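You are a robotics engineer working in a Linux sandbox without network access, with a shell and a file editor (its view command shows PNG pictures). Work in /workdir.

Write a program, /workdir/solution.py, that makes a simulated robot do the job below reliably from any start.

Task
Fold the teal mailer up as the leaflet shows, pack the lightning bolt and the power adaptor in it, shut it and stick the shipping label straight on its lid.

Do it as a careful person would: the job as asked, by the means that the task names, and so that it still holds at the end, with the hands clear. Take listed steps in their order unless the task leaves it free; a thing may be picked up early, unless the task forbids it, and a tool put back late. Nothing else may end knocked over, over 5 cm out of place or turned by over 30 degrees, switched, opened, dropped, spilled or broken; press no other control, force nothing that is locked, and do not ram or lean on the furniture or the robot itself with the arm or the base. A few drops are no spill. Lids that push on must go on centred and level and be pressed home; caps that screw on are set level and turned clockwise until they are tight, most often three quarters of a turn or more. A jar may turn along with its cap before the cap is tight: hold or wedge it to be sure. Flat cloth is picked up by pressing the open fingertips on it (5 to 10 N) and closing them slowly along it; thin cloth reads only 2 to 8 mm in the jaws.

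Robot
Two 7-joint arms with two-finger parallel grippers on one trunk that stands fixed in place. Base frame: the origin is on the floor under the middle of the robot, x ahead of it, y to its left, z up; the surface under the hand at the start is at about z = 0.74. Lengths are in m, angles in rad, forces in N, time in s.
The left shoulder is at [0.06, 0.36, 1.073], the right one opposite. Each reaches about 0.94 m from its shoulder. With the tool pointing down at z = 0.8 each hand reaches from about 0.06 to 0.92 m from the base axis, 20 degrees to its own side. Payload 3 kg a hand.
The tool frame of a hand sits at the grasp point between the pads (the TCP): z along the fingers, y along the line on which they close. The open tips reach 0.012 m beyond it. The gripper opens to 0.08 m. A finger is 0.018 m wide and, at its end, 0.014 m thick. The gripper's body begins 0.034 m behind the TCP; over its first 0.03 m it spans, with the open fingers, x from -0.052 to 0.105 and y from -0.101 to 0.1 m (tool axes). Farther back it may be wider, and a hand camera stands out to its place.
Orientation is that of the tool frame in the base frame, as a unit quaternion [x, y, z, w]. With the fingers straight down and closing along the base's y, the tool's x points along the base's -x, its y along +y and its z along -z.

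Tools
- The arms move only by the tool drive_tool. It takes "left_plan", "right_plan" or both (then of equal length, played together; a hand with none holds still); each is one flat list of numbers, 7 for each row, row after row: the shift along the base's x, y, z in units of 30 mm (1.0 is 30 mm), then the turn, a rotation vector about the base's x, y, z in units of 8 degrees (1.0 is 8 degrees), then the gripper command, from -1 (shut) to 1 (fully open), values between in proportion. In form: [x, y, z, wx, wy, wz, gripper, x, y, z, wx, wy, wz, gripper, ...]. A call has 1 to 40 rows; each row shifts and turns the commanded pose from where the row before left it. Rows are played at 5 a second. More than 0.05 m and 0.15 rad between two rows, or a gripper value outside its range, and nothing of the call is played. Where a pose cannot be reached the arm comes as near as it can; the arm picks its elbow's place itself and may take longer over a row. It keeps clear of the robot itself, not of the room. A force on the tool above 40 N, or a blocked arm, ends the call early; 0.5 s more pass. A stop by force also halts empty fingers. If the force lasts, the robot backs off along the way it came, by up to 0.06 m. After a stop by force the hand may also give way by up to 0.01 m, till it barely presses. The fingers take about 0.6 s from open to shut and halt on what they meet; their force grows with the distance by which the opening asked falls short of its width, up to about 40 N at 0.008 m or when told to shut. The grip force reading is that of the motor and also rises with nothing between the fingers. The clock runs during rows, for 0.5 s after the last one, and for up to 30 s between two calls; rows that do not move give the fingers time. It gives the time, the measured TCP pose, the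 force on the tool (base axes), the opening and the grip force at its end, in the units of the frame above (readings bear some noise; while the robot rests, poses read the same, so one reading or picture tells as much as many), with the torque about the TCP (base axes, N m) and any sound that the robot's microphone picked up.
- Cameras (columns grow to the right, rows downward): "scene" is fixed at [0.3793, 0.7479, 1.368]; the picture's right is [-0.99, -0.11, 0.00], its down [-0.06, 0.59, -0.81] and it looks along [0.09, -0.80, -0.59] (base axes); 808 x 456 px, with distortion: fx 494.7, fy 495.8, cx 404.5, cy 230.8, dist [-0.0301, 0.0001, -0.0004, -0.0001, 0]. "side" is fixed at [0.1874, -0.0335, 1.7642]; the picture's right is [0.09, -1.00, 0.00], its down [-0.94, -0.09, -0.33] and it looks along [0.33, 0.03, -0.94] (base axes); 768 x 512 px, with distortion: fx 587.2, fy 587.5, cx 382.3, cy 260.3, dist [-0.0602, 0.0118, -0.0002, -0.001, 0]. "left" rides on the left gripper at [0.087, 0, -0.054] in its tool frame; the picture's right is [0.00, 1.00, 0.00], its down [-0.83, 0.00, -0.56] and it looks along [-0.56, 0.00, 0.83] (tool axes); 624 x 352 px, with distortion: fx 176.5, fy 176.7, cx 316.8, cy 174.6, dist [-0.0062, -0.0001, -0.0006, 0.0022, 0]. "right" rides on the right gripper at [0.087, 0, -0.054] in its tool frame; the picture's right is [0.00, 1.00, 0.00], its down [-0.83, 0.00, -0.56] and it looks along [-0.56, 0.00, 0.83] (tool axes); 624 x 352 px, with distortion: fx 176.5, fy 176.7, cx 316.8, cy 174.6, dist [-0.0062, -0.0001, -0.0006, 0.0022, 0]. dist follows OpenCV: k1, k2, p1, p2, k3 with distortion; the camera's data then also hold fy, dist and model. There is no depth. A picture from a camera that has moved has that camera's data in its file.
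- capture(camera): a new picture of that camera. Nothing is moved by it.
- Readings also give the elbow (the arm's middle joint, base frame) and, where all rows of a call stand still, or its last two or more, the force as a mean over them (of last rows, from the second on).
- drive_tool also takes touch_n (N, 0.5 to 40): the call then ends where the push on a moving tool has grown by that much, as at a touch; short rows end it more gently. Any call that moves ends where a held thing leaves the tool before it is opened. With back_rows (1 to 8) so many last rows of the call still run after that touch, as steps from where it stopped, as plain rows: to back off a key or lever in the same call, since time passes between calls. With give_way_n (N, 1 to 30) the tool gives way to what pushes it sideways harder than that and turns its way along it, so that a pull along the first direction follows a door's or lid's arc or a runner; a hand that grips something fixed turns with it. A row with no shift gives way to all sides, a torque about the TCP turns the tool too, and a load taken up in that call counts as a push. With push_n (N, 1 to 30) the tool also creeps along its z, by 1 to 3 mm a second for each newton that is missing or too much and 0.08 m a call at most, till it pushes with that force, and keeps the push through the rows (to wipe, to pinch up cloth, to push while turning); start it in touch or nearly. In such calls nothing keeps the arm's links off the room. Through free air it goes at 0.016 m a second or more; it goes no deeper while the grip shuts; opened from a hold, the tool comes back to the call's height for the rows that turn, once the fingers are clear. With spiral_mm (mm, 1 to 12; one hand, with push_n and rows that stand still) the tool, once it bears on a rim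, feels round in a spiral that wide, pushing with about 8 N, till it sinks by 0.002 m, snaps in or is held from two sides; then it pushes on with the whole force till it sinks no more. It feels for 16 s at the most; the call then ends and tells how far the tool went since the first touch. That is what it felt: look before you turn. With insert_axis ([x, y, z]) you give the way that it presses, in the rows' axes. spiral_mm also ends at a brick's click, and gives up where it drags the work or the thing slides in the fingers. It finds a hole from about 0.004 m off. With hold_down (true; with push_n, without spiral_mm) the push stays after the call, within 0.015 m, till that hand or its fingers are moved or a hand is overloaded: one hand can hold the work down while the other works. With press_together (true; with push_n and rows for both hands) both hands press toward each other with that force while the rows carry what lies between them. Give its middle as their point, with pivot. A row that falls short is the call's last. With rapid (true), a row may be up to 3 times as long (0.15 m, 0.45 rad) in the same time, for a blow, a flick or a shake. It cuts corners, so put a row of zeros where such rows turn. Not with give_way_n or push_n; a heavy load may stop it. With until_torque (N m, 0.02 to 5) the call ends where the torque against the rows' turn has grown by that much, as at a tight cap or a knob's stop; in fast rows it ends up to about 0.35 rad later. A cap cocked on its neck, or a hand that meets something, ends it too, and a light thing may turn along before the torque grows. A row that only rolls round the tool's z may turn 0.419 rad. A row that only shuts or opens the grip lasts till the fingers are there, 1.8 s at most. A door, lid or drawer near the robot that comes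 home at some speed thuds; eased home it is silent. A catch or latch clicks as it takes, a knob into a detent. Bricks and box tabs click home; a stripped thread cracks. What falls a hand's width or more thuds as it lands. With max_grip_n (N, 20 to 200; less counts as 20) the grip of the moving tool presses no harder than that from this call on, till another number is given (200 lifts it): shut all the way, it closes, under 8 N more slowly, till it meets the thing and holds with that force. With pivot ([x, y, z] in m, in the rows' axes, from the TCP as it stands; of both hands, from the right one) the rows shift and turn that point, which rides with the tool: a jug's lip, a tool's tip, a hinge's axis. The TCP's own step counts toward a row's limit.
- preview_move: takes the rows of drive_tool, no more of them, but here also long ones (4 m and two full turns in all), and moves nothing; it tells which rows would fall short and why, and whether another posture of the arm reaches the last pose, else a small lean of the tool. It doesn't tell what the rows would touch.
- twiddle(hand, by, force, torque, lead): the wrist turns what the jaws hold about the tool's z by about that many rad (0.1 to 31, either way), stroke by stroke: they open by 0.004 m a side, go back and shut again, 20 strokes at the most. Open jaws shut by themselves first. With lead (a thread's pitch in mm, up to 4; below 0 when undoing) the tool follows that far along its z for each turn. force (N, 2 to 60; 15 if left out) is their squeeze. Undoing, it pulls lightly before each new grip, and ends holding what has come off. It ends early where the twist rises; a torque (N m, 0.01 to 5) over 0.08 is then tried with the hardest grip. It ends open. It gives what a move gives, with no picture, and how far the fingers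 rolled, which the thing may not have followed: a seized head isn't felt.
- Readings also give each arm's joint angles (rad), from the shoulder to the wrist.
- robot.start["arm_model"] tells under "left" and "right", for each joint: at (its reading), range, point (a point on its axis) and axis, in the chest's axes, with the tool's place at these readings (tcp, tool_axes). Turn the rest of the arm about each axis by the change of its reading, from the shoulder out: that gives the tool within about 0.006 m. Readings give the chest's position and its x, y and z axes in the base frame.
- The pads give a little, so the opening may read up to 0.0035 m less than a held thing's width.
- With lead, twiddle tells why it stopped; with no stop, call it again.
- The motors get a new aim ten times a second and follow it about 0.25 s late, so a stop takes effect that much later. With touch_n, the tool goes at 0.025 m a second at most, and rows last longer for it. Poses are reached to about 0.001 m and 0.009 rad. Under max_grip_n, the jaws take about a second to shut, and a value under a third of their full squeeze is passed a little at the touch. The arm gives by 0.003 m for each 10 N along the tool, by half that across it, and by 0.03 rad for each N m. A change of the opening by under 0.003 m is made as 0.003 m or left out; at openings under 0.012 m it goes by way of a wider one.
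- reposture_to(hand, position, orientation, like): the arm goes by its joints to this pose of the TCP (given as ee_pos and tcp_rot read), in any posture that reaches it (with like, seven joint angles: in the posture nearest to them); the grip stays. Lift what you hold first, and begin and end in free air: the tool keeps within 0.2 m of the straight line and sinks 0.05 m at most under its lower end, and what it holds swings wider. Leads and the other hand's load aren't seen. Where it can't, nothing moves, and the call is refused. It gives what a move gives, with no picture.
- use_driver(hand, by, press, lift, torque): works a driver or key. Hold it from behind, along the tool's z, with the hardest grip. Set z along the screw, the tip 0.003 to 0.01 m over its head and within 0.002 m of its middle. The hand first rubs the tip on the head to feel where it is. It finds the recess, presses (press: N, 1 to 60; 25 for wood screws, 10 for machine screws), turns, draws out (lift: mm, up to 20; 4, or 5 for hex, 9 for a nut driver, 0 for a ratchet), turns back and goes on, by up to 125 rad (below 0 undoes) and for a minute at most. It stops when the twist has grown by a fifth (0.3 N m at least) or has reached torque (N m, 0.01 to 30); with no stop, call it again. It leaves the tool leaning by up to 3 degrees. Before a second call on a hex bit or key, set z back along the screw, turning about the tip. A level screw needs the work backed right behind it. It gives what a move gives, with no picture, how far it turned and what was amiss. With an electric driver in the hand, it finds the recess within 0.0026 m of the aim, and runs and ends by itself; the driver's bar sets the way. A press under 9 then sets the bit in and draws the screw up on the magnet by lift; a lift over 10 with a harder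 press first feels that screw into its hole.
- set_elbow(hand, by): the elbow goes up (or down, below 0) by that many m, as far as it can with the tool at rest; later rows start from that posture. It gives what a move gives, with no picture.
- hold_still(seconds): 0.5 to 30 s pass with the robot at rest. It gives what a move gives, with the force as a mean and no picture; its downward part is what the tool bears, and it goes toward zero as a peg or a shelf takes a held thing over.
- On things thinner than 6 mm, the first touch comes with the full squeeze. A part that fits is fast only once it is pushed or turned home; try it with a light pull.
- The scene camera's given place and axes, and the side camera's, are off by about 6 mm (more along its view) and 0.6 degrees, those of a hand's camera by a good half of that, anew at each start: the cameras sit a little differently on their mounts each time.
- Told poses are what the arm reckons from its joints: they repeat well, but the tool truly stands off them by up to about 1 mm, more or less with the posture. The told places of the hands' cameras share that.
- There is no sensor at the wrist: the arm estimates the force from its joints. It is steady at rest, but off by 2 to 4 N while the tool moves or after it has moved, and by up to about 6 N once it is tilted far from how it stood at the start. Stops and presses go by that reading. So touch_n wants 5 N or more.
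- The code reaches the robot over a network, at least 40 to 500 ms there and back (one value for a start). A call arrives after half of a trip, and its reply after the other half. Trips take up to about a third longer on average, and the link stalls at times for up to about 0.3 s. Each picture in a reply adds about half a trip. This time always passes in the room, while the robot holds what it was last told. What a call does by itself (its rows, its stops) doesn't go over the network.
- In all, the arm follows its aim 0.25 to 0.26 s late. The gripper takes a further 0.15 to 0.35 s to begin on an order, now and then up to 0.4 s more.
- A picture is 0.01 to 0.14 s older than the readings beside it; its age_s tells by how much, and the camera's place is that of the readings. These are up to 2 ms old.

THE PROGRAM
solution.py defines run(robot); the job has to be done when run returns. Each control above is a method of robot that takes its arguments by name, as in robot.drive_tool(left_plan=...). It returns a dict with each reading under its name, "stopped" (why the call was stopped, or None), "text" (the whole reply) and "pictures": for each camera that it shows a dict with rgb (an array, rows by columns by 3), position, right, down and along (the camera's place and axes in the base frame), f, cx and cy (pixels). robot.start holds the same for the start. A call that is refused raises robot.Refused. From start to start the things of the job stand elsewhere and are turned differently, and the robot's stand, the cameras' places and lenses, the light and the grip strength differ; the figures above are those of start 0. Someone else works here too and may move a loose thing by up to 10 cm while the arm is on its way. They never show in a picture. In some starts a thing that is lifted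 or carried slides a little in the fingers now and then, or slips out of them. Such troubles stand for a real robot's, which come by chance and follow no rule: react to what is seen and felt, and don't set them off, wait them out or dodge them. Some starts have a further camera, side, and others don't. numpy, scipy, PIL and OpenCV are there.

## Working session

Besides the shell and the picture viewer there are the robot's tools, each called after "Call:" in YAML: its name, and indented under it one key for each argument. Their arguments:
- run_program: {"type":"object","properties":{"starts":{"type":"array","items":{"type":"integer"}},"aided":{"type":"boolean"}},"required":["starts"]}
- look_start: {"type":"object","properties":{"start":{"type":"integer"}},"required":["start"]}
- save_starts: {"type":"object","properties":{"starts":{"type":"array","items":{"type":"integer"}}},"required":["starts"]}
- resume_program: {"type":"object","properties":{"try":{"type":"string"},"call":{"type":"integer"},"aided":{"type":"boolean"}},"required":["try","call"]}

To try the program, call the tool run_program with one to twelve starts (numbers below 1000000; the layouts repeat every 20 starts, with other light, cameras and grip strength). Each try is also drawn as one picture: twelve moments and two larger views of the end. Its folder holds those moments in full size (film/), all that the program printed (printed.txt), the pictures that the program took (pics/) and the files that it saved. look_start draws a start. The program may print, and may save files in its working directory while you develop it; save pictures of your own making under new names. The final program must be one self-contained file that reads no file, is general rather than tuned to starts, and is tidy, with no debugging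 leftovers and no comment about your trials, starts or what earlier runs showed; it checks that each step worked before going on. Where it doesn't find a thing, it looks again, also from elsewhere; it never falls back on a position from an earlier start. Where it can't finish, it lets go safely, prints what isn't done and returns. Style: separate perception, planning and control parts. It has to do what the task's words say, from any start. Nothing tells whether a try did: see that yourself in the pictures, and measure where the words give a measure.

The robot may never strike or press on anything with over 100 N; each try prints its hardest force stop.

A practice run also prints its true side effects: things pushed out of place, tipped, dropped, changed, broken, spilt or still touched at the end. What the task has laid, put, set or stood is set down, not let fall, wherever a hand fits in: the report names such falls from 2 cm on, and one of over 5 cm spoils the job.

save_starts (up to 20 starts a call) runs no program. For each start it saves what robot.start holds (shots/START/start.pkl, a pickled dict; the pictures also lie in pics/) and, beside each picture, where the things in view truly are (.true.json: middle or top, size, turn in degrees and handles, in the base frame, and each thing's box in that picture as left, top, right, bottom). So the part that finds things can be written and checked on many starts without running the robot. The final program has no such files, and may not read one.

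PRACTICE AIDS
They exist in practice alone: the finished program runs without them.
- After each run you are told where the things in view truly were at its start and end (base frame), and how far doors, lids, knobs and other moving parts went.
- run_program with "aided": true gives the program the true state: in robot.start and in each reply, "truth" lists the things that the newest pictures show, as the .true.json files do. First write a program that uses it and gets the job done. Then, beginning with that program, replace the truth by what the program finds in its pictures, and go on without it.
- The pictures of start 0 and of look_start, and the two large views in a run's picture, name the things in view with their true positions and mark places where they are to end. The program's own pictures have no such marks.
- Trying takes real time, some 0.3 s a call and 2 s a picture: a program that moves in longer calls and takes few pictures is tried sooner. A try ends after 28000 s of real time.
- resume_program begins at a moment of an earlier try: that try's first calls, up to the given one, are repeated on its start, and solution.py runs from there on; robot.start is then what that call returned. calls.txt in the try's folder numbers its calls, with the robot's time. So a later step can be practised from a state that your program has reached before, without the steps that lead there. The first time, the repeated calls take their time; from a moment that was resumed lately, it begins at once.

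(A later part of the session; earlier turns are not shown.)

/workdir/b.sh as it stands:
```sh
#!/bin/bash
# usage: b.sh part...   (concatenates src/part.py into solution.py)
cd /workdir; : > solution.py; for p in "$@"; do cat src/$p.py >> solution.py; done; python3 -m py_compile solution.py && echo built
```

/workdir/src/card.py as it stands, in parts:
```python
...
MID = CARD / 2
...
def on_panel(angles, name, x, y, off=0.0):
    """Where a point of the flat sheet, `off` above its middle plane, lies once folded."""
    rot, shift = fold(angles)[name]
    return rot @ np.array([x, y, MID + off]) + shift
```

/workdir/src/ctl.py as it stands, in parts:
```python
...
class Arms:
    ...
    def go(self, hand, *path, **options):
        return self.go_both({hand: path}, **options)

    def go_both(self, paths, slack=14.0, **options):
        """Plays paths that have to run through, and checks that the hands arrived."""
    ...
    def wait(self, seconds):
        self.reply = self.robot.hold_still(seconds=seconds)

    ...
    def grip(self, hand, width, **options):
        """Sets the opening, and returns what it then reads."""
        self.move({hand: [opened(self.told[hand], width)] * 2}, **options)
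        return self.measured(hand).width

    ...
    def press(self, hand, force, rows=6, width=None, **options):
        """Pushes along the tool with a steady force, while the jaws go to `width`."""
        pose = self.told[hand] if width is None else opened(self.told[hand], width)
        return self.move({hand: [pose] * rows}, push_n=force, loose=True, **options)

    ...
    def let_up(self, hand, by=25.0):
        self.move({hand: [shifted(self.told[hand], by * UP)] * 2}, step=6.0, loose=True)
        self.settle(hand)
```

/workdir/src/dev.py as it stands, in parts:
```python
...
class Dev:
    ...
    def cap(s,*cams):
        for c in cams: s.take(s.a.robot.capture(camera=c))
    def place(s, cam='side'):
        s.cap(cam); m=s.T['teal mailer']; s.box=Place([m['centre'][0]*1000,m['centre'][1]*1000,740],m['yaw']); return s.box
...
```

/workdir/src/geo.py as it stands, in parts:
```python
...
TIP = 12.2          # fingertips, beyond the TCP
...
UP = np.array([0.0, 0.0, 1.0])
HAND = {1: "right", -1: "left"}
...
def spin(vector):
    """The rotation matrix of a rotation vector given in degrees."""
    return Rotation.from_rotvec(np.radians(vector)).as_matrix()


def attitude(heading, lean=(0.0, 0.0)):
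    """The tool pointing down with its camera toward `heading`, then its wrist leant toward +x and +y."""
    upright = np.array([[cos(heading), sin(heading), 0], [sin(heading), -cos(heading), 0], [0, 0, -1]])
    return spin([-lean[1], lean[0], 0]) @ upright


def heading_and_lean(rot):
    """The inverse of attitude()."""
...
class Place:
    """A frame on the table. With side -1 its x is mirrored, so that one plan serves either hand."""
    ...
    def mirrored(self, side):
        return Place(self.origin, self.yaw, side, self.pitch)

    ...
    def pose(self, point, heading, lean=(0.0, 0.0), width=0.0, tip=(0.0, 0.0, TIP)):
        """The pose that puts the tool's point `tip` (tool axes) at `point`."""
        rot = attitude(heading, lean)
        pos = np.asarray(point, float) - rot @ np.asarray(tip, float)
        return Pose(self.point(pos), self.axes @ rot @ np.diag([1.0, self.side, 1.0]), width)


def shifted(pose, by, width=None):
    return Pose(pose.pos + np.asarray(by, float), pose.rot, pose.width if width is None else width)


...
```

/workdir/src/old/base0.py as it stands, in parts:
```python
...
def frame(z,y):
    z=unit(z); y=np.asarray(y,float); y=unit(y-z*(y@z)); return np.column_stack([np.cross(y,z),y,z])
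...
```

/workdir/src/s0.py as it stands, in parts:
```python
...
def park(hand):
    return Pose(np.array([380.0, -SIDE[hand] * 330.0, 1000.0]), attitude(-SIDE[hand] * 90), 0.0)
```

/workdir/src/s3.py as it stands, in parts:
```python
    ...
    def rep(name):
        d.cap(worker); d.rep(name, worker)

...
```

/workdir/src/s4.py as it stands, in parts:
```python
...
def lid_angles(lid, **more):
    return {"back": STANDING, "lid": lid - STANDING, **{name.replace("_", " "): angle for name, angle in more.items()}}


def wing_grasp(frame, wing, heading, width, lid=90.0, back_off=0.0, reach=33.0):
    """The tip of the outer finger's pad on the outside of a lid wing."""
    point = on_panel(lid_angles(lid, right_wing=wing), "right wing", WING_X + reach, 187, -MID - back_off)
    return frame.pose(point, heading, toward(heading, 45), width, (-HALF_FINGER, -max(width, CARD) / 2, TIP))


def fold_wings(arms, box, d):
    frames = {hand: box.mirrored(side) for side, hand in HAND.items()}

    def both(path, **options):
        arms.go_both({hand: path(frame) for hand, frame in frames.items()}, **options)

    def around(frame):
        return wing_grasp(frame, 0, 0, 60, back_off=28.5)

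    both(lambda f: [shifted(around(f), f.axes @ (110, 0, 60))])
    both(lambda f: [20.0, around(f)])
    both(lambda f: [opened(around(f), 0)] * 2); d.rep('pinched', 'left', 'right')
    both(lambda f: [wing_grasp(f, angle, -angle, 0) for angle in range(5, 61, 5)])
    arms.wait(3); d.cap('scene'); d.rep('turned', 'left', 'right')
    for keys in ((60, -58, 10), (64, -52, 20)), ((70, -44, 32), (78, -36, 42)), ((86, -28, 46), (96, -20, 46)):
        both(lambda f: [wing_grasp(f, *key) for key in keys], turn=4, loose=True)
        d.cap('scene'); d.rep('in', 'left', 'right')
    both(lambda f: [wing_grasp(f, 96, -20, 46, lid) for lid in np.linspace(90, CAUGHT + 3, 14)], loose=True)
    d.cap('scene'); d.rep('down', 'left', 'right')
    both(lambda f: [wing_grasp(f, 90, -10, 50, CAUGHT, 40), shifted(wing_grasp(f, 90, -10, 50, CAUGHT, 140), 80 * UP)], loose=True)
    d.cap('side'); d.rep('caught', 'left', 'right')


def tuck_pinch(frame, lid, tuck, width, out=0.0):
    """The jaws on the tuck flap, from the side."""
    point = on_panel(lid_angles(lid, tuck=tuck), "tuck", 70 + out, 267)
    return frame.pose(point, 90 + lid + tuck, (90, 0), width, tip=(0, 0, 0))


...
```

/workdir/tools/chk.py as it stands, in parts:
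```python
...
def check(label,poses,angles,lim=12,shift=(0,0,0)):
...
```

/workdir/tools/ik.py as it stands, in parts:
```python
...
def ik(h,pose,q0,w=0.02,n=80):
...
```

```bash
cd /workdir && python3 - <<'E'
s=open('src/s4.py').read()
a=s.index("    for keys in ((60, -58, 10)"); b=s.index('def tuck_pinch')
s=s[:a]+'''    keys = (60, -58, 10), (64, -52, 20), (70, -44, 32), (78, -36, 42), (86, -28, 46), (96, -20, 46)
    both(lambda f: [wing_grasp(f, *key) for key in keys], turn=4, loose=True)
    arms.wait(3); d.rep('in', 'left', 'right')
    both(lambda f: [10.0, wing_grasp(f, 80, -10, 50), wing_grasp(f, 45, 0, 70), 45.0, shifted(wing_grasp(f, 45, 0, 70), f.axes @ (130, 0, 60))], loose=True)


def wing_cage(frame, x, gap, lid=90.0):
    """From the side: one finger `gap` behind the lid, the other with its tip at `x` against the wing."""
    width = 29.5 + gap
    rot = spin([lid - 90, 0, 0]) @ attitude(180, (80, 0))
    point = on_panel(lid_angles(lid), "lid", x, 196, 28)
    return frame.pose(point, *heading_and_lean(rot), width, (0, -width / 2, TIP))


def catch_wings(arms, box, d):
    frames = {hand: box.mirrored(side) for side, hand in HAND.items()}

    def both(path, **options):
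        arms.go_both({hand: path(frame) for hand, frame in frames.items()}, **options)

    both(lambda f: [shifted(wing_cage(f, 200, 10), 40 * UP), wing_cage(f, 130, 10)]); d.cap('side'); d.rep('beside', 'left', 'right')
    both(lambda f: [wing_cage(f, 76, 10)], step=6); d.cap('side'); d.rep('76', 'left', 'right')
    both(lambda f: [wing_cage(f, 73, 0), wing_cage(f, 68, 0)], step=2, loose=True); d.cap('side'); d.rep('68', 'left', 'right')
    for lids in (range(92, 107, 3), range(109, 122, 3), range(124, 134, 3)):
        both(lambda f: [wing_cage(f, 68, 0, lid) for lid in lids], loose=True); d.cap('side'); d.rep(lids[-1], 'left', 'right')
    arms.wait(3)
    both(lambda f: [4.0, wing_cage(f, 90, 4, 133), 30.0, wing_cage(f, 130, 10, 133), shifted(wing_cage(f, 200, 10, 133), 60 * UP)], loose=True)
    d.cap('side'); d.rep('caught', 'left', 'right')
    arms.wait(10); d.cap('side'); d.rep('later')


'''+s[b:]
open('src/s4.py','w').write(s)
E
cat > src/x4.py <<'E'

def main(a,d):
    d.J=True
    box=d.box=Place([411.5,-5,740],-90.3)
    frames = {hand: box.mirrored(side) for side, hand in HAND.items()}
    def both(path, **options):
        a.go_both({hand: path(frame) for hand, frame in frames.items()}, **options)
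    both(lambda f: [10.0, wing_grasp(f, 80, -10, 50), wing_grasp(f, 45, 0, 70), 45.0, shifted(wing_grasp(f, 45, 0, 70), f.axes @ (130, 0, 60))], loose=True)
    d.cap('side'); d.rep('out','left','right')
    catch_wings(a,d.place(),d)
E
./b.sh geo card ctl dev s0 s2 s3 s4 x4
```

```text
built
```

Call:
resume_program:
  try: "052_start16"
  call: 209
  aided: true

```text
start 16: the program ran to its end; ended at 610 s after 20 calls; force stops 0; side effects: none; picture: runs/054_start16/film.png
truly, at the start (base frame, m): teal mailer middle [0.423, 0.002, 0.741], turned -82.0 degrees; lightning bolt middle [0.537, 0.267, 0.748], turned -145.0 degrees; teal mailer inside top [0.427, 0.002, 0.743], turned -82.0 degrees; power adaptor middle [0.549, 0.404, 0.751], turned 160.0 degrees; shipping label middle [0.602, -0.355, 0.815], turned -65.0 degrees; label feeder middle [0.637, -0.339, 0.777], turned -65.0 degrees; teal mailer left lid wing middle [0.582, 0.13, 0.741], turned to 0.0 degrees (shut 90.0, open 0.0); teal mailer right back ear middle [0.525, -0.1, 0.741], turned to 0.0 degrees (shut 90.0, open 0.0); teal mailer right inner wall middle [0.45, -0.191, 0.741], turned to 0.0 degrees (shut 90.0, open 0.0); teal mailer right wall top middle [0.445, -0.157, 0.741], turned to 0.0 degrees (shut 90.0, open 0.0); teal mailer left back ear middle [0.493, 0.127, 0.741], turned to 0.0 degrees (shut 90.0, open 0.0); teal mailer right lid wing middle [0.611, -0.079, 0.741], turned to 0.0 degrees (shut 90.0, open 0.0); teal mailer right outer wall middle [0.44, -0.122, 0.741], turned to -0.0 degrees (shut 90.0, open 0.0); teal mailer left inner wall middle [0.397, 0.194, 0.741], turned to 0.0 degrees (shut 90.0, open 0.0); pink neon reel middle [0.875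, 0.38, 0.758], turned 12.0 degrees; teal mailer left wall top middle [0.401, 0.16, 0.741], turned to 0.0 degrees (shut 90.0, open 0.0)
truly, at the end (base frame, m): teal mailer middle [0.403, -0.002, 0.741], turned -88.0 degrees; lightning bolt middle [0.4, 0.02, 0.751], turned -43.0 degrees; teal mailer inside top [0.407, -0.001, 0.743], turned -88.0 degrees; power adaptor middle [0.396, -0.038, 0.754], turned -178.0 degrees; shipping label middle [0.602, -0.355, 0.815], turned -65.0 degrees; teal mailer left lid wing middle [0.414, 0.086, 0.848], turned to 78.3 degrees (shut 90.0, open 0.0); teal mailer right lid wing middle [0.421, -0.089, 0.849], turned to 75.1 degrees (shut 90.0, open 0.0); teal mailer left wall top middle [0.4, 0.089, 0.805], turned to 86.8 degrees (shut 90.0, open 0.0); teal mailer right wall top middle [0.406, -0.092, 0.805], turned to 89.4 degrees (shut 90.0, open 0.0); teal mailer left outer wall middle [0.4, 0.092, 0.773], turned to 89.6 degrees (shut 90.0, open 0.0); teal mailer left inner wall middle [0.4, 0.085, 0.774], turned to 92.5 degrees (shut 90.0, open 0.0); teal mailer right outer wall middle [0.406, -0.095, 0.773], turned to 89.6 degrees (shut 90.0, open 0.0); teal mailer right inner wall middle [0.406, -0.088, 0.774], turned to 90.0 degrees (shut 90.0, open 0.0); teal mailer right front ear middle [0.374, -0.093, 0.772], turned to 89.5 degrees (shut 90.0, open 0.0); teal mailer right back ear middle [0.437, -0.091, 0.771], turned to 89.5 degrees (shut 90.0, open 0.0); teal mailer tuck flap middle [0.41, -0.001, 0.934], turned to 0.5 degrees (shut 90.0, open 0.0)
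truly, parts that move: teal mailer left lid wing turns from 90 (shut) to 0 (open) degrees: 0 at the start, 0 to 128.9 on the way, 78.3 at the end; teal mailer right back ear turns from 90 (shut) to 0 (open) degrees: 0 at the start, 0 to 89.5 on the way, 89.5 at the end; teal mailer right inner wall turns from 90 (shut) to 0 (open) degrees: 0 at the start, 0 to 90 on the way, 90 at the end; teal mailer right wall top turns from 90 (shut) to 0 (open) degrees: 0 at the start, 0 to 89.4 on the way, 89.4 at the end; teal mailer left back ear turns from 90 (shut) to 0 (open) degrees: 0 at the start, 0 to 89.5 on the way, 89.5 at the end; teal mailer right lid wing turns from 90 (shut) to 0 (open) degrees: 0 at the start, 0 to 127 on the way, 75.1 at the end; teal mailer right outer wall turns from 90 (shut) to 0 (open) degrees: -0 at the start, -0 to 89.6 on the way, 89.6 at the end; teal mailer left inner wall turns from 90 (shut) to 0 (open) degrees: 0 at the start, 0 to 92.5 on the way, 92.5 at the end
566 out: l[-250.5   -0.1  194.1] w70.5 F[1.8 1.6 3.5] J[ 1.8  0.9 -1.8  2.7  1.5  1.7 -2.6] r[250.6   0.1 193.6] w69.9 F[-0.9 -0.4 -1. ] J[ 1.9  0.7 -1.9  2.7  1.4  1.5 -2.6] box[ 0. -0.  1.] -90/0 lbe=90 liw=92 llw=49 low=90 lwt=87 rbe=90 rfe=90 riw=90 rlw=50 row=90 rwt=89
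574 beside: l[-140.3   49.3  141.7] w38.5 F[0.3 3.6 5. ] J[ 1.2  0.7 -1.1  2.5  1.9  1.9  0.4] r[140.3  49.5 141.2] w39.0 F[2.1 0.9 2.2] J[ 1.1  0.6 -1.   2.5  1.8  1.9  0.4] box[0. 0. 1.] -90/0 lbe=90 liw=92 llw=49 low=90 lwt=87 l=6 rbe=90 riw=90 rlw=50 row=90 rwt=89
578 76: l[-87.8  50.2 141.2] w38.5 F[-2.8  3.   4. ] J[ 1.2  0.6 -1.   2.5  2.   1.8  0.4] r[ 87.5  49.4 141. ] w39.0 F[ 3.4 -0.3  1.8] J[ 1.2  0.6 -1.   2.5  1.9  1.8  0.4] box[-1.  1.  1.] -91/0 lbe=90 liw=92 llw=112 low=90 lwt=87 l=4 rbe=90 riw=90 rlw=114 rwt=89
581 68: l[-79.3  44.6 141.4] w29.6 F[-2.5  2.8  5.6] J[ 1.3  0.6 -1.   2.5  2.   1.8  0.4] r[ 79.3  44.3 141.8] w29.9 F[ 3.7 -0.9  3.4] J[ 1.2  0.6 -0.9  2.5  2.   1.7  0.4] box[-1.  1.  1.] -91/0 lbe=90 liw=92 llw=129 low=90 lwt=87 l=4 rbe=90 riw=90 rlw=127 rwt=89
584 104: l[-78.3  25.6 136.6] w29.9 F[-0.5  1.8  3.8] J[ 1.3  0.6 -1.   2.6  2.1  1.8  0.2] r[ 78.8  26.2 136.5] w30.2 F[2.8 1.3 1.8] J[ 1.2  0.6 -1.   2.6  2.   1.7  0.1] box[-1. -1.  1.] -90/0 lbe=90 liw=92 llw=125 lwt=87 l=11 rbe=90 riw=90 rlw=122 row=90 rwt=89
586 121: l[-78.6   6.  124.1] w29.9 F[0.  2.8 6.6] J[ 1.4  0.6 -1.   2.7  2.2  1.8 -0.2] r[ 78.7   5.9 124.2] w30.4 F[1.  1.  5.7] J[ 1.3  0.6 -0.9  2.6  2.1  1.8 -0.2] box[-1. -3.  1.] -90/0 lbe=90 liw=92 llw=125 low=90 lwt=87 l=27 rbe=90 riw=90 rlw=121 row=90 rwt=89
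589 133: l[-78.8  -5.6 111.5] w29.9 F[-0.9  2.9  6.6] J[ 1.4  0.7 -1.   2.7  2.3  1.9 -0.4] r[ 78.5  -5.8 111.5] w30.4 F[0.7 2.4 4.6] J[ 1.3  0.6 -0.9  2.7  2.2  1.8 -0.5] box[-2. -4.  2.] -90/0 lfe=90 liw=92 llw=125 low=90 lwt=87 l=39 rfe=90 riw=90 rlw=121 row=90 rwt=89
597 caught: l[-210.3   -2.6  174.2] w39.3 F[1.1 2.7 5. ] J[ 1.3  0.7 -1.4  2.8  1.9  2.1 -0.4] r[209.9  -3.2 174.1] w39.3 F[-1.6  0.8  0.1] J[ 1.2  0.6 -1.3  2.7  1.8  2.  -0.5] box[-3. -8.  1.] -88/0 lbe=90 lfe=90 liw=92 llw=78 low=90 lwt=87 rbe=90 rfe=90 riw=90 rlw=75 row=90 rwt=89
609 later: box[-3. -8.  1.] -88/0 lbe=90 lfe=90 liw=92 llw=78 low=90 lwt=87 rfe=90 riw=90 rlw=75 row=90 rwt=89
```

```bash
cd /workdir && tail -22 runs/054_start16/calls.txt | head -12; python3 - <<'E'
s=open('src/s4.py').read()
a=s.index("def wing_cage")
s=s[:a]+'''def wing_cage(frame, x, front, gap=0.0):
    """From the side: one finger `gap` behind the lid, the other with its tip at `x`, and `front` before the lid."""
    width = front + MID + gap
    point = on_panel(lid_angles(93), "lid", x, 192, front)
    return frame.pose(point, 180, (80, 0), width, (0, -width / 2, TIP))


def overfold_wings(arms, box, d):
    frames = {hand: box.mirrored(side) for side, hand in HAND.items()}

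    def both(path, **options):
        arms.go_both({hand: path(frame) for hand, frame in frames.items()}, **options)

    both(lambda f: [shifted(wing_cage(f, 200, 28, 10), 40 * UP), wing_cage(f, 130, 28, 10), 6.0, wing_cage(f, 76, 28, 10)])
    for key in ((64, 26), (58, 16), (57, 13), (57, 11)):
        both(lambda f: [wing_cage(f, *key)] * 2, step=2, loose=True); d.cap('side'); d.rep(key, 'left', 'right')
    arms.wait(3)
    both(lambda f: [2.0, wing_cage(f, 64, 26), wing_cage(f, 76, 28, 6), 6.0, wing_cage(f, 110, 28, 10), 45.0, shifted(wing_cage(f, 200, 28, 10), 60 * UP)], loose=True)
    d.cap('side'); d.rep('free', 'left', 'right')


def tuck_pinch(frame, lid, tuck, width, out=0.0):
    """The jaws on the tuck flap, from the side."""
    point = on_panel(lid_angles(lid, tuck=tuck), "tuck", 72 + out, 229.1 + 36)
    return frame.pose(point, 90 + lid + tuck, (90, 0), width, tip=(0, 0, 0))


def corner_grasp(frame, lid, tuck, on_lid, on_tuck=40.0, off=0.0):
    """From above, the jaws across the crease between lid and tuck flap, with the ends of their pads on these."""
    angles = lid_angles(lid, tuck=tuck)
    back = on_panel(angles, "lid", 10, 229.1 - on_lid, -MID - off)
    front = on_panel(angles, "tuck", 10, 229.1 + on_tuck, -MID - off)
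    chord = front - back
    return frame.pose((back + front) / 2, 0, (0, np.degrees(np.arctan2(chord[2], -chord[1]))), np.linalg.norm(chord))
'''
open('src/s4.py','w').write(s)
E
cat > /tmp/w.py <<'E'
exec(open('/workdir/tools/chk.py').read()); exec(open('/workdir/tools/ik.py').read()); exec(open('/workdir/src/s4.py').read())
np.set_printoptions(precision=2,suppress=True,linewidth=200)
BASE={'front':90,'right outer':90,'left outer':90,'right top':90,'left top':90,'right inner':90,'left inner':90,'right front ear':90,'left front ear':90,'right back ear':90,'left back ear':90}
B=Place([412,0,740],-90); q=[0.5,0.2,0.2,2.3,0,0.8,-0.8]
for lid,t,ol,ot in ((112,30,38,38),(120,45,42,40),(128,60,48,40),(133,75,54,40),(135,85,60,40),(137,95,66,40),(139,105,70,40),(141,112,72,40),(150,112,72,40),(156,112,72,38),(160,110,72,34)):
    p=corner_grasp(O,lid,t,ol,ot); q,e=ik('right',corner_grasp(B,lid,t,ol,ot),q)
    print(p.pos,heading_and_lean(p.rot)[1],round(p.width),q,round(e,3))
    check(f'   {lid} {t}',[p]+([tuck_pinch(M,lid,t,3)] if t<90 else []),{**BASE,**lid_angles(lid,right_wing=93,left_wing=93,tuck=t)},lim=10)
E
python3 /tmp/w.py
```

```text
208 562.4 s drive_tool
209 562.8 s capture
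210 566.0 s drive_tool
211 566.5 s capture
212 567.3 s capture
213 574.1 s drive_tool
214 574.7 s capture
215 577.7 s drive_tool
216 578.4 s capture
217 580.9 s drive_tool
218 581.4 s capture
219 583.6 s drive_tool
[ 10.    19.35 168.6 ] [-0. 53.] 74 [ 0.36  0.59  0.25  1.74  0.35  1.62 -1.08] 0.0
   112 30 0finger/lid 0; 0finger/tuck -0; 1finger/tuck -0; HH block-finger 45
[ 10.     2.1  157.29] [-0.   38.07] 77 [ 0.42  0.41  0.24  1.99  0.31  1.31 -1.07] 0.0
   120 45 0finger/lid 0; 0finger/tuck -0; 1finger/tuck -0; HH block-finger 45
[ 10.    -9.53 141.61] [-0.   24.95] 78 [ 0.48  0.3   0.24  2.18  0.25  1.02 -1.02] 0.0
   128 60 0finger/lid -0; 0finger/tuck 0; 1finger/tuck -0; HH block-finger 45
[ 10.   -13.13 128.59] [-0.   15.87] 77 [ 0.52  0.26  0.23  2.29  0.18  0.81 -0.96] 0.0
   133 75 0finger/lid 0; 0finger/tuck -0; 1finger/tuck -0; 1finger/left wing -1; HH block-finger 46
[ 10.   -11.56 121.1 ] [-0.   12.61] 77 [ 0.54  0.26  0.22  2.32  0.14  0.73 -0.93] 0.0
   135 85 0finger/lid -0; 0finger/tuck 0; 1finger/tuck -0; 1finger/left wing -1; HH block-finger 48
[ 10.    -8.96 114.16] [-0.   10.06] 76 [ 0.55  0.27  0.21  2.34  0.11  0.67 -0.9 ] 0.0
   137 95 0finger/lid -0; 0finger/tuck 0
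[ 10.    -6.34 108.61] [-0.    7.44] 73 [ 0.57  0.27  0.2   2.36  0.06  0.61 -0.86] 0.0
   139 105 0finger/lid 0; 0finger/tuck -0; 0body/lid 7; 0body/tuck 7
[ 10.    -4.87 104.8 ] [-0.    5.17] 70 [ 0.59  0.27  0.18  2.38  0.02  0.56 -0.83] 0.0
   141 112 0finger/lid -0; 0finger/tuck 0; 0body/lid 6; 0body/tuck 6
[ 10.   -10.39  94.56] [-0.   -3.83] 70 [ 0.7   0.27  0.09  2.46 -0.19  0.37 -0.61] 0.0
   150 112 0finger/lid 0; 0finger/tuck 0; 0body/lid 6; 0body/tuck 6
[ 10.   -12.78  88.36] [-0.   -8.23] 70 [ 0.79  0.28 -0.01  2.49 -0.35  0.29 -0.45] 0.0
   156 112 0finger/front 4; 0finger/lid -0; 0finger/tuck 0; 0body/lid 8; 0body/tuck 8
[ 10.   -14.21  85.56] [-0.  -8.8] 71 [ 0.81  0.28 -0.02  2.49 -0.38  0.28 -0.42] 0.0
   160 110 0finger/front 1; 0finger/lid 0; 0finger/tuck 0
```

```bash
cd /workdir && cat >> src/s4.py <<'E'


def shut_lid(arms, box, d):
    left = box.mirrored(-1)
    keys = np.array([(0, 93, 30, 38), (30, 112, 38, 38), (45, 120, 42, 40), (60, 127, 48, 40), (75, 132, 54, 40), (85, 135, 60, 40),
                     (95, 137, 66, 40), (105, 139, 70, 40), (113, 141, 72, 40)])

    def pinch(tuck, width=0.0, out=0.0):
        return tuck_pinch(left, np.interp(tuck, keys[:, 0], keys[:, 1]), tuck, width, out)

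    def across(tuck, off=0.0):
        lid, on_lid, on_tuck = (np.interp(tuck, keys[:, 0], column) for column in keys.T[1:])
        return corner_grasp(box, lid, tuck, on_lid, on_tuck, off)

    arms.go_both({"left": [pinch(0, 50, 130), pinch(0, 50, 45), 15.0, pinch(0, 50)],
                  "right": [shifted(across(30), box.axes @ (150, 30, 130))]})
    print(arms.grip("left", 0)); d.rep('tuck', 'left', 'right')
    arms.go("left", *map(pinch, range(5, 31, 5))); d.cap('side'); d.rep('30', 'left', 'right')
    arms.go("right", shifted(across(30), box.axes @ (0, 30, 70)), 15.0, across(30, 3))
    arms.go_both({"left": [pinch(t) for t in range(33, 73, 3)], "right": [across(t, 1) for t in range(33, 73, 3)]}, loose=True)
    d.cap('scene'); d.rep('72', 'left', 'right')
    arms.grip("left", 9)
    arms.go("left", 8.0, pinch(72, 9, 30), 45.0, shifted(pinch(72, 9, 130), 60 * UP), loose=True); d.cap('scene'); d.rep('left off', 'left', 'right')
    for tucks in (range(75, 94, 3), range(95, 114, 3)):
        arms.go("right", *map(across, tucks), loose=True); d.cap('scene'); d.rep(tucks[-1], 'right')
    for lids in ((143, 145, 147), (149, 151, 153), (155, 157)):
        arms.go("right", *[corner_grasp(box, lid, 113, 72, 38) for lid in lids], loose=True); d.cap('scene'); d.rep(lids[-1], 'right')
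    arms.grip("right", 80); d.cap('scene'); d.rep('open', 'right')
    arms.go("right", shifted(arms.told["right"], 120 * UP), park("right")); d.cap('side'); d.rep('away', 'right')
E
cat > src/x4.py <<'E'

def main(a,d):
    d.J=True
    overfold_wings(a,d.place(),d)
    shut_lid(a,d.place(),d)
E
./b.sh geo card ctl dev s0 s2 s3 s4 x4
```

```text
built
```

Call:
resume_program:
  try: "054_start16"
  call: 211
  aided: true

```text
start 16: the program ran to its end; ended at 644 s after 38 calls; force stops 0; side effects: none; picture: runs/055_start16/film.png
truly, at the start (base frame, m): teal mailer middle [0.423, 0.002, 0.741], turned -82.0 degrees; lightning bolt middle [0.537, 0.267, 0.748], turned -145.0 degrees; teal mailer inside top [0.427, 0.002, 0.743], turned -82.0 degrees; power adaptor middle [0.549, 0.404, 0.751], turned 160.0 degrees; shipping label middle [0.602, -0.355, 0.815], turned -65.0 degrees; label feeder middle [0.637, -0.339, 0.777], turned -65.0 degrees; teal mailer left lid wing middle [0.582, 0.13, 0.741], turned to 0.0 degrees (shut 90.0, open 0.0); teal mailer right back ear middle [0.525, -0.1, 0.741], turned to 0.0 degrees (shut 90.0, open 0.0); teal mailer right inner wall middle [0.45, -0.191, 0.741], turned to 0.0 degrees (shut 90.0, open 0.0); teal mailer right wall top middle [0.445, -0.157, 0.741], turned to 0.0 degrees (shut 90.0, open 0.0); teal mailer left back ear middle [0.493, 0.127, 0.741], turned to 0.0 degrees (shut 90.0, open 0.0); teal mailer right lid wing middle [0.611, -0.079, 0.741], turned to 0.0 degrees (shut 90.0, open 0.0); teal mailer right outer wall middle [0.44, -0.122, 0.741], turned to -0.0 degrees (shut 90.0, open 0.0); teal mailer left inner wall middle [0.397, 0.194, 0.741], turned to 0.0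 degrees (shut 90.0, open 0.0); pink neon reel middle [0.875, 0.38, 0.758], turned 12.0 degrees; teal mailer left wall top middle [0.401, 0.16, 0.741], turned to 0.0 degrees (shut 90.0, open 0.0)
truly, at the end (base frame, m): teal mailer middle [0.449, 0.015, 0.741], turned -91.0 degrees; power adaptor middle [0.439, -0.025, 0.754], turned 180.0 degrees; shipping label middle [0.602, -0.355, 0.815], turned -65.0 degrees; teal mailer left lid wing middle [0.449, 0.094, 0.825], turned to 95.6 degrees (shut 90.0, open 0.0); teal mailer left wall top middle [0.45, 0.105, 0.805], turned to 86.8 degrees (shut 90.0, open 0.0); teal mailer tuck flap middle [0.396, 0.015, 0.883], turned to 34.8 degrees (shut 90.0, open 0.0); teal mailer left outer wall middle [0.45, 0.108, 0.773], turned to 89.6 degrees (shut 90.0, open 0.0); teal mailer lid middle [0.464, 0.014, 0.842], turned to 45.8 degrees (shut 90.0, open 0.0); teal mailer front wall middle [0.392, 0.015, 0.773], turned to 89.5 degrees (shut 90.0, open 0.0); teal mailer back wall middle [0.505, 0.014, 0.773], turned to 91.2 degrees (shut 90.0, open 0.0); teal mailer right lid wing middle [0.446, -0.066, 0.825], turned to 92.6 degrees (shut 90.0, open 0.0); teal mailer right wall top middle [0.447, -0.076, 0.805], turned to 89.4 degrees (shut 90.0, open 0.0); teal mailer right front ear middle [0.416, -0.075, 0.772], turned to 89.5 degrees (shut 90.0, open 0.0); teal mailer right inner wall middle [0.448, -0.072, 0.774], turned to 90.0 degrees (shut 90.0, open 0.0); teal mailer right outer wall middle [0.447, -0.079, 0.773], turned to 89.6 degrees (shut 90.0, open 0.0); teal mailer right back ear middle [0.478, -0.076, 0.771], turned to 89.5 degrees (shut 90.0, open 0.0)
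truly, parts that move: teal mailer left lid wing turns from 90 (shut) to 0 (open) degrees: 0 at the start, 0 to 161.2 on the way, 95.6 at the end; teal mailer right back ear turns from 90 (shut) to 0 (open) degrees: 0 at the start, 0 to 89.5 on the way, 89.5 at the end; teal mailer right inner wall turns from 90 (shut) to 0 (open) degrees: 0 at the start, 0 to 90 on the way, 90 at the end; teal mailer right wall top turns from 90 (shut) to 0 (open) degrees: 0 at the start, 0 to 89.4 on the way, 89.4 at the end; teal mailer left back ear turns from 90 (shut) to 0 (open) degrees: 0 at the start, 0 to 89.5 on the way, 89.5 at the end; teal mailer right lid wing turns from 90 (shut) to 0 (open) degrees: 0 at the start, 0 to 159.4 on the way, 92.6 at the end; teal mailer right outer wall turns from 90 (shut) to 0 (open) degrees: -0 at the start, -0 to 89.6 on the way, 89.6 at the end; teal mailer left inner wall turns from 90 (shut) to 0 (open) degrees: 0 at the start, 0 to 92.6 on the way, 92.6 at the end
 low=90 lwt=87 rbe=90 riw=90 rlw=93 row=90 rwt=89
2.1
607 tuck: l[-73.2  51.2 209.1] w2.1 F[-0.3  2.2  5. ] J[ 1.2  0.5 -1.   2.5  2.   1.9  0.4] r[160.2  48.  299.5] w74.1 F[-1.2 -1.2 -0.7] J[ 1.2  0.5 -1.1  1.8  0.5  2.1 -1.6] box[-0.  1.  2.] -91/0 bw=90 fw=90 lbe=90 lfe=90 liw=92 llw=96 low=90 lwt=87 l=3 rlw=93
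611 30: l[-73.  -10.9 187.6] w2.1 F[1.4 1.8 6.3] J[ 1.4  0.5 -1.1  2.7  2.   1.9 -0.5] r[160.3  48.1 299.4] w74.1 F[-2.2 -0.1  0.2] J[ 1.2  0.5 -1.1  1.8  0.5  2.1 -1.6] box[-0.  7.  2.] -91/1 bw=91 fw=90 lbe=90 lfe=90 liw=92 llw=96 low=90 lwt=87 l=22 rlw=93 tf=27
618 72: l[-73.  -46.1 131.9] w2.1 F[0.7 2.7 4.7] J[ 1.4  0.8 -1.   2.7  2.2  2.1 -1.6] r[ 10.8 -12.1 135.3] w77.2 F[-0.6  1.6  1.7] J[ 1.8  0.6 -1.1  2.2  0.8  1.1 -1.4] box[1. 8. 2.] -91/1 bw=91 fw=90 lfe=90 liw=92 llw=96 low=90 lwt=87 l=42 rlw=93 rwt=89 tf=68
623 left off: l[-203.   -46.8  192.2] w8.3 F[0.  3.2 5.1] J[ 1.3  0.9 -1.4  2.8  1.8  2.4 -1.7] r[ 10.4 -12.4 135.1] w77.5 F[-0.6 -2.   2.1] J[ 1.8  0.6 -1.1  2.2  0.8  1.1 -1.4] box[-16.   7.   1.] -97/0 bw=91 fw=90 llw=96 l=47 rbe=90 rfe=90 riw=90 rlw=93 row=90 rwt=89 tf=47
626 93: r[  9.8 -11.3 117. ] w77.2 F[-1.5 -1.7  3. ] J[ 1.9  0.6 -1.1  2.3  0.9  0.9 -1.4] box[-18.  18.   1.] -94/0 bw=91 fw=90 llw=96 lwt=87 l=59 rbe=90 rfe=90 riw=90 rlw=93 row=90 rwt=89 tf=47
630 113: r[ 10.6  -5.5 106.4] w69.7 F[-0.7 -0.2  1.7] J[ 1.9  0.6 -1.1  2.3  0.9  0.8 -1.4] box[-20.  32.   1.] -91/0 bw=91 fw=90 llw=96 lwt=87 l=66 rbe=90 rfe=90 riw=90 rlw=93 row=90 rwt=89 tf=45
632 147: r[  9.9  -8.8 100.7] w69.4 F[-0.5  0.9  1.8] J[ 1.9  0.6 -1.1  2.4  0.9  0.7 -1.4] box[-20.  33.   1.] -91/0 bw=91 fw=90 llw=96 lwt=87 l=70 rbe=90 rfe=90 riw=90 rlw=93 row=90 rwt=89 tf=43
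634 153: r[ 10.5 -12.4  93.6] w69.4 F[-0.3  0.3  3.2] J[ 2.   0.6 -1.1  2.4  0.9  0.6 -1.4] box[-20.  35.   1.] -91/0 bw=91 fw=90 llw=96 lwt=87 l=74 rbe=90 rfe=90 riw=90 rlw=93 row=90 rwt=89 tf=42
636 157: r[ 10.5 -13.9  88.6] w69.4 F[-1.2 -0.2  2.7] J[ 2.   0.6 -1.   2.4  1.   0.5 -1.4] box[-19.  36.   1.] -91/0 bw=91 fw=90 llw=96 lwt=87 l=77 rbe=90 rfe=90 riw=90 rlw=93 row=90 rwt=89 tf=42
639 open: r[ 10.5 -13.9  88.9] w80.0 F[-0.5  0.4  2.8] J[ 2.   0.6 -1.   2.4  1.   0.5 -1.4] box[-20.  36.   1.] -91/0 bw=91 fw=90 llw=96 lwt=87 l=76 rbe=90 rfe=90 riw=90 rlw=93 row=90 rwt=89 tf=41
643 away: r[326.9 -28.9 260.7] w0.0 F[-0.6 -1.   0.4] J[ 2.4  0.9 -2.3  2.8  0.7  1.1 -2. ] box[-20.  36.   1.] -91/0 bw=91 fw=90 lbe=90 lfe=90 liw=93 llw=96 low=90 lwt=87 l=46 rlw=93 rwt=89 tf=35
```

```bash
cd /workdir && head -7 runs/055_start16/printed.txt | cut -c1-330; grep -n "" runs/055_start16/calls.txt | sed -n 211,226p; python3 - <<'E'
s=open('src/s4.py').read()
a=s.index("def wing_cage")
s=s[:a]+'''def wing_cage(frame, x, front, gap=0.0, lid=93.0):
    """From the side: one finger `gap` behind the lid, the other with its tip at `x`, and `front` before the lid."""
    width = front + MID + gap
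    rot = spin([lid - 93, 0, 0]) @ attitude(180, (80, 0))
    point = on_panel(lid_angles(lid), "lid", x, 194, front)
    return frame.pose(point, *heading_and_lean(rot), width, (0, -width / 2, TIP))


def leave_cage(frame, lid):
    return [2.0, wing_cage(frame, 60, 31, 0, lid), wing_cage(frame, 76, 31, 4, lid), 6.0, wing_cage(frame, 110, 31, 10, lid),
            45.0, shifted(wing_cage(frame, 200, 31, 10, lid), 60 * UP)]


def overfold_wings(arms, box, d):
    frames = {hand: box.mirrored(side) for side, hand in HAND.items()}

    def both(path, **options):
        arms.go_both({hand: path(frame) for hand, frame in frames.items()}, **options)

    both(lambda f: [shifted(wing_cage(f, 200, 28, 10), 40 * UP), wing_cage(f, 130, 28, 10), 6.0, wing_cage(f, 76, 28, 10)])
    both(lambda f: [wing_cage(f, *key) for key in ((64, 26), (58, 16), (57, 11), (57, 11))], step=2, loose=True)
    arms.wait(3); d.cap('side'); d.rep('flat', 'left', 'right')
    arms.go("right", *leave_cage(box, 93), loose=True)
    d.cap('side'); d.rep('free', 'left', 'right')


def corner_grasp(frame, lid, tuck, on_lid, on_tuck=40.0, off=0.0, x=0.0):
    """From above, the jaws across the crease between lid and tuck flap, with the ends of their pads on these."""
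    angles = lid_angles(lid, tuck=tuck)
    back = on_panel(angles, "lid", x, 229.1 - on_lid, -MID - off)
    front = on_panel(angles, "tuck", x, 229.1 + on_tuck, -MID - off)
    chord = front - back
    return frame.pose((back + front) / 2, 0, (0, np.degrees(np.arctan2(chord[2], -chord[1]))), np.linalg.norm(chord))


def shut_lid(arms, box, d):
    left = box.mirrored(-1)
    ajar = 135

    def across(tuck, off=0.0):
        return corner_grasp(box, ajar, tuck, np.interp(tuck, (0, 45, 75, 95, 113), (36, 42, 54, 66, 72)), 40, off)

    def on_lid(lid, reach, lean):
        return box.pose(on_panel(lid_angles(lid), "lid", 0, 119.4 + reach, -MID), 0, (0, lean), 80, (0, -40, TIP))

    arms.go("left", *[wing_cage(left, 57, 11, 0, lid) for lid in range(96, ajar + 1, 3)], loose=True)
    d.cap('side'); d.rep('ajar', 'left', 'right')
    arms.go("right", shifted(across(0), box.axes @ (180, 30, 60)), shifted(across(0), box.axes @ (0, 30, 50)), 15.0, across(0, 3))
    for tucks in (range(0, 31, 5), range(35, 61, 5), range(65, 91, 5), range(93, 115, 3)):
        arms.go("right", *map(across, tucks), loose=True); d.cap('scene'); d.rep(tucks[-1], 'left', 'right')
    arms.go("left", *leave_cage(left, ajar), loose=True); d.cap('scene'); d.rep('left off', 'left', 'right')
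    for lids in ((137, 139, 141, 143, 145, 147), (149, 151, 153), (155, 157)):
        arms.go("right", *[corner_grasp(box, lid, 114, 72, 38) for lid in lids], loose=True); d.cap('scene'); d.rep(lids[-1], 'right')
    for keys in ((157, 38, -8), (159, 48, -2)), ((165, 65, 5), (172, 75, 10)), ((179, 80, 10),):
        arms.go("right", *[on_lid(*key) for key in keys], step=3, loose=True); d.cap('scene'); d.rep(keys[-1], 'right')
    arms.press("right", 10, 12); d.rep('pressed', "right")
    arms.let_up("right", 30)
    arms.go("right", shifted(arms.told["right"], 100 * UP), park("right")); d.cap('side'); d.rep('away', 'right')
    arms.wait(20); d.cap('side'); d.rep('later')
'''
open('src/s4.py','w').write(s)
E
./b.sh geo card ctl dev s0 s2 s3 s4 x4
```

```text
578 (64, 26): l[-77.7  41.9 136.5] w27.6 F[-2.3  1.4  4.8] J[ 1.3  0.6 -1.   2.5  2.   1.8  0.4] r[ 77.2  40.8 139.3] w27.3 F[3.  1.9 3.3] J[ 1.2  0.6 -0.9  2.5  2.   1.7  0.4] box[0. 0. 1.] -91/0 lbe=90 liw=92 llw=128 low=90 lwt=87 l=3 rbe=90 riw=90 rlw=130 rwt=89
582 (58, 16): l[-71.5  47.8 137.2] w17.7 F[-2.6  2.   5.9] J[ 1.3  0.6 -1.   2.5  2.   1.8  0.4] r[ 71.5  45.5 138.9] w14.6 F[ 2.5 -0.7  1.9] J[ 1.2  0.6 -0.9  2.5  2.   1.7  0.4] box[-1. -3.  1.] -92/0 lbe=90 liw=92 llw=150 low=90 lwt=87 rbe=90 riw=90 rlw=154 rwt=89
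584 (57, 13): l[-70.5  49.4 137.2] w15.1 F[-0.4  0.4  4.1] J[ 1.3  0.6 -1.   2.5  2.   1.8  0.4] r[ 70.5  46.6 139.4] w15.9 F[ 2.1 -0.5  0.6] J[ 1.2  0.6 -0.9  2.5  2.   1.7  0.4] box[-1. -2.  1.] -91/0 lbe=90 liw=92 llw=155 low=90 lwt=87 rbe=90 riw=90 rlw=153 rwt=89
587 (57, 11): l[-70.4  50.  137.2] w12.0 F[-0.2  2.1  4.4] J[ 1.3  0.6 -1.   2.5  2.   1.8  0.4] r[ 70.1  47.7 139.4] w12.5 F[ 1.  -2.   1.4] J[ 1.2  0.6 -0.9  2.5  2.   1.7  0.4] box[-1. -3.  1.] -91/0 lbe=90 liw=92 llw=161 low=90 lwt=87 rbe=90 riw=90 rlw=159 rwt=89
597 free: l[-213.8   47.2  196.4] w39.8 F[1.4 2.6 5.9] J[ 1.2  0.6 -1.3  2.6  1.7  1.9  0.4] r[213.6  44.  199. ] w38.2 F[-1.   0.7  0.9] J[ 1.1  0.5 -1.2  2.6  1.6  1.9  0.4] box[-1.  2.  1.] -91/0 lbe=90 liw=92 llw=96 low=90 lwt=87 rbe=90 riw=90 rlw=93 row=90 rwt=89
2.1
607 tuck: l[-73.2  51.2 209.1] w2.1 F[-0.3  2.2  5. ] J[ 1.2  0.5 -1.   2.5  2.   1.9  0.4] r[160.2  48.  299.5] w74.1 F[-1.2 -1.2 -0.7] J[ 1.2  0.5 -1.1  1.8  0.5  2.1 -1.6] box[-0.  1.  2.] -91/0 bw=90 fw=90 lbe=90 lfe=90 liw=92 llw=96 low=90 lwt=87 l=3 rlw=93
211:211 566.5 s capture
212:212 567.3 s capture
213:213 575.8 s drive_tool
214:214 578.4 s drive_tool
215:215 578.9 s capture
216:216 581.7 s drive_tool
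217:217 582.2 s capture
218:218 584.4 s drive_tool
219:219 584.9 s capture
220:220 587.0 s drive_tool
221:221 587.5 s capture
222:222 591.8 s hold_still
223:223 597.4 s drive_tool
224:224 597.8 s capture
225:225 598.6 s capture
226:226 605.4 s drive_tool
built
```

Call:
resume_program:
  try: "054_start16"
  call: 211
  aided: true

```text
start 16: the program ran to its end; ended at 673 s after 39 calls; force stops 0; side effects: none; picture: runs/056_start16/film.png
truly, at the start (base frame, m): teal mailer middle [0.423, 0.002, 0.741], turned -82.0 degrees; lightning bolt middle [0.537, 0.267, 0.748], turned -145.0 degrees; teal mailer inside top [0.427, 0.002, 0.743], turned -82.0 degrees; power adaptor middle [0.549, 0.404, 0.751], turned 160.0 degrees; shipping label middle [0.602, -0.355, 0.815], turned -65.0 degrees; label feeder middle [0.637, -0.339, 0.777], turned -65.0 degrees; teal mailer left lid wing middle [0.582, 0.13, 0.741], turned to 0.0 degrees (shut 90.0, open 0.0); teal mailer right back ear middle [0.525, -0.1, 0.741], turned to 0.0 degrees (shut 90.0, open 0.0); teal mailer right inner wall middle [0.45, -0.191, 0.741], turned to 0.0 degrees (shut 90.0, open 0.0); teal mailer right wall top middle [0.445, -0.157, 0.741], turned to 0.0 degrees (shut 90.0, open 0.0); teal mailer left back ear middle [0.493, 0.127, 0.741], turned to 0.0 degrees (shut 90.0, open 0.0); teal mailer right lid wing middle [0.611, -0.079, 0.741], turned to 0.0 degrees (shut 90.0, open 0.0); teal mailer right outer wall middle [0.44, -0.122, 0.741], turned to -0.0 degrees (shut 90.0, open 0.0); teal mailer left inner wall middle [0.397, 0.194, 0.741], turned to 0.0 degrees (shut 90.0, open 0.0); pink neon reel middle [0.875, 0.38, 0.758], turned 12.0 degrees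; teal mailer left wall top middle [0.401, 0.16, 0.741], turned to 0.0 degrees (shut 90.0, open 0.0)
truly, at the end (base frame, m): teal mailer middle [0.41, -0.013, 0.741], turned -84.0 degrees; lightning bolt middle [0.403, 0.006, 0.751], turned -40.0 degrees; power adaptor middle [0.404, -0.06, 0.754], turned -172.0 degrees; shipping label middle [0.602, -0.355, 0.815], turned -65.0 degrees; teal mailer left wall top middle [0.4, 0.077, 0.805], turned to 86.7 degrees (shut 90.0, open 0.0); teal mailer left lid wing middle [0.398, 0.064, 0.818], turned to 101.7 degrees (shut 90.0, open 0.0); teal mailer left outer wall middle [0.399, 0.08, 0.773], turned to 89.6 degrees (shut 90.0, open 0.0); teal mailer lid middle [0.42, -0.011, 0.836], turned to 53.7 degrees (shut 90.0, open 0.0); teal mailer tuck flap middle [0.348, -0.019, 0.873], turned to 23.0 degrees (shut 90.0, open 0.0); teal mailer back wall middle [0.465, -0.006, 0.773], turned to 91.2 degrees (shut 90.0, open 0.0); teal mailer front wall middle [0.353, -0.019, 0.773], turned to 89.8 degrees (shut 90.0, open 0.0); teal mailer right lid wing middle [0.415, -0.094, 0.817], turned to 92.4 degrees (shut 90.0, open 0.0); teal mailer right wall top middle [0.419, -0.102, 0.805], turned to 89.4 degrees (shut 90.0, open 0.0); teal mailer right front ear middle [0.388, -0.106, 0.772], turned to 89.5 degrees (shut 90.0, open 0.0); teal mailer right outer wall middle [0.42, -0.106, 0.773], turned to 89.6 degrees (shut 90.0, open 0.0); teal mailer right inner wall middle [0.419, -0.098, 0.774], turned to 90.0 degrees (shut 90.0, open 0.0)
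truly, parts that move: teal mailer left lid wing turns from 90 (shut) to 0 (open) degrees: 0 at the start, 0 to 172 on the way, 101.7 at the end; teal mailer right back ear turns from 90 (shut) to 0 (open) degrees: 0 at the start, 0 to 89.5 on the way, 89.5 at the end; teal mailer right inner wall turns from 90 (shut) to 0 (open) degrees: 0 at the start, 0 to 90 on the way, 90 at the end; teal mailer right wall top turns from 90 (shut) to 0 (open) degrees: 0 at the start, 0 to 89.4 on the way, 89.4 at the end; teal mailer left back ear turns from 90 (shut) to 0 (open) degrees: 0 at the start, 0 to 89.5 on the way, 89.5 at the end; teal mailer right lid wing turns from 90 (shut) to 0 (open) degrees: 0 at the start, 0 to 157.9 on the way, 92.4 at the end; teal mailer right outer wall turns from 90 (shut) to 0 (open) degrees: -0 at the start, -0 to 89.6 on the way, 89.6 at the end; teal mailer left inner wall turns from 90 (shut) to 0 (open) degrees: 0 at the start, 0 to 92.6 on the way, 92.6 at the end
.2 F[-0.1  3.5  2.5] J[ 1.4  0.7 -1.   2.7  2.3  1.8 -0.4] r[  1.4 -10.  119.4] w78.3 F[-1.  -1.4  2.1] J[ 1.9  0.6 -1.1  2.2  0.9  1.  -1.4] box[10. 15.  2.] -93/0 bw=91 fw=90 lbe=90 lfe=90 liw=93 llw=168 low=90 lwt=87 l=56 rlw=92 rwt=89 tf=53
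617 114: l[-70.3  -0.1 112.9] w12.2 F[ 0.1  5.9 -3.3] J[ 1.4  0.7 -1.   2.7  2.3  1.8 -0.4] r[  0.6  -2.2 113.9] w69.4 F[ 1.  -8.1 12.2] J[ 1.9  0.6 -1.1  2.2  0.9  1.  -1.4] box[14. 25.  1.] -96/0 bw=91 fw=90 lbe=90 lfe=90 liw=93 llw=151 low=90 lwt=87 l=60 rlw=92 rwt=89 tf=53
624 left off: l[-214.    -3.8  169.8] w42.4 F[2.  2.3 5.6] J[ 1.3  0.7 -1.3  2.8  1.8  2.1 -0.4] r[  1.2  -1.  110. ] w68.9 F[ 0.2 -2.6  0.5] J[ 1.9  0.6 -1.1  2.2  0.9  1.  -1.4] box[11. 31.  1.] -92/0 bw=91 fw=90 lfe=90 liw=93 llw=102 low=90 lwt=87 l=66 rfe=90 rlw=92 rwt=89 tf=35
627 147: r[ 1.8 -8.2 98.3] w68.9 F[-2.6  0.4  1.8] J[ 2.   0.7 -1.1  2.3  1.   0.8 -1.4] box[11. 33.  1.] -92/0 bw=91 fw=90 lfe=90 liw=93 llw=102 low=90 lwt=87 l=74 rfe=90 rlw=92 rwt=89 tf=34
629 153: r[  0.7 -11.7  90.9] w68.9 F[ 0.5 -1.3  1.5] J[ 2.   0.7 -1.1  2.4  1.   0.6 -1.4] box[11. 34.  1.] -92/0 bw=91 fw=90 lfe=90 liw=93 llw=102 low=90 lwt=87 l=78 rfe=90 rlw=92 rwt=89 tf=34
631 157: r[  1.2 -13.7  86.5] w68.9 F[-0.8 -0.5  1.4] J[ 2.1  0.7 -1.1  2.4  1.1  0.5 -1.4] box[12. 36.  1.] -92/0 bw=91 fw=90 lfe=90 liw=93 llw=102 low=90 lwt=87 l=80 rfe=90 rlw=92 rwt=89 tf=33
634 (159, 48, -2): r[  1.  -28.1  93. ] w79.8 F[-0.2  0.2  0.9] J[ 2.1  0.7 -1.1  2.4  1.   0.7 -1.4] box[11. 31.  1.] -90/0 fw=90 lfe=90 liw=93 llw=102 low=90 lwt=87 l=77 rfe=90 riw=90 rlw=92 rwt=89 tf=28
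638 (172, 75, 10): r[  1.1 -55.   94.7] w79.8 F[ 0.8 -0.2  1.5] J[ 2.   0.6 -1.1  2.4  1.   0.9 -1.4] box[8. 7. 1.] -84/0 fw=90 lfe=90 liw=93 llw=102 low=90 lwt=87 l=83 rfe=90 riw=90 rlw=92 rwt=89 tf=28
640 (179, 80, 10): r[  1.  -59.   87.9] w80.0 F[-0.6  3.2  8.4] J[ 2.   0.6 -1.1  2.4  1.   0.8 -1.4] box[7. 4. 1.] -84/0 fw=90 lfe=90 liw=93 llw=102 low=90 lwt=87 l=87 rfe=90 riw=90 rlw=92 rwt=89 tf=25
645 pressed: r[  0.8 -59.1  87.2] w80.0 F[-0.6  2.  10.4] J[ 2.   0.6 -1.1  2.4  1.   0.8 -1.4] box[7. 4. 1.] -84/0 fw=90 lfe=90 liw=93 llw=102 low=90 lwt=87 l=87 rfe=90 riw=90 rlw=92 rwt=89 tf=23
650 away: r[325.4 -29.4 259.9] w0.0 F[-0.5 -0.9  0.2] J[ 2.4  0.9 -2.3  2.8  0.7  1.1 -2. ] box[8. 1. 1.] -84/0 bw=91 fw=90 lbe=90 lfe=90 liw=93 llw=102 low=90 lwt=87 l=54 rlw=92 rwt=89 tf=23
672 later: box[8. 1. 1.] -84/0 bw=91 fw=90 lbe=90 lfe=90 liw=93 llw=102 low=90 lwt=87 l=54 rlw=92 rwt=89 tf=23
```

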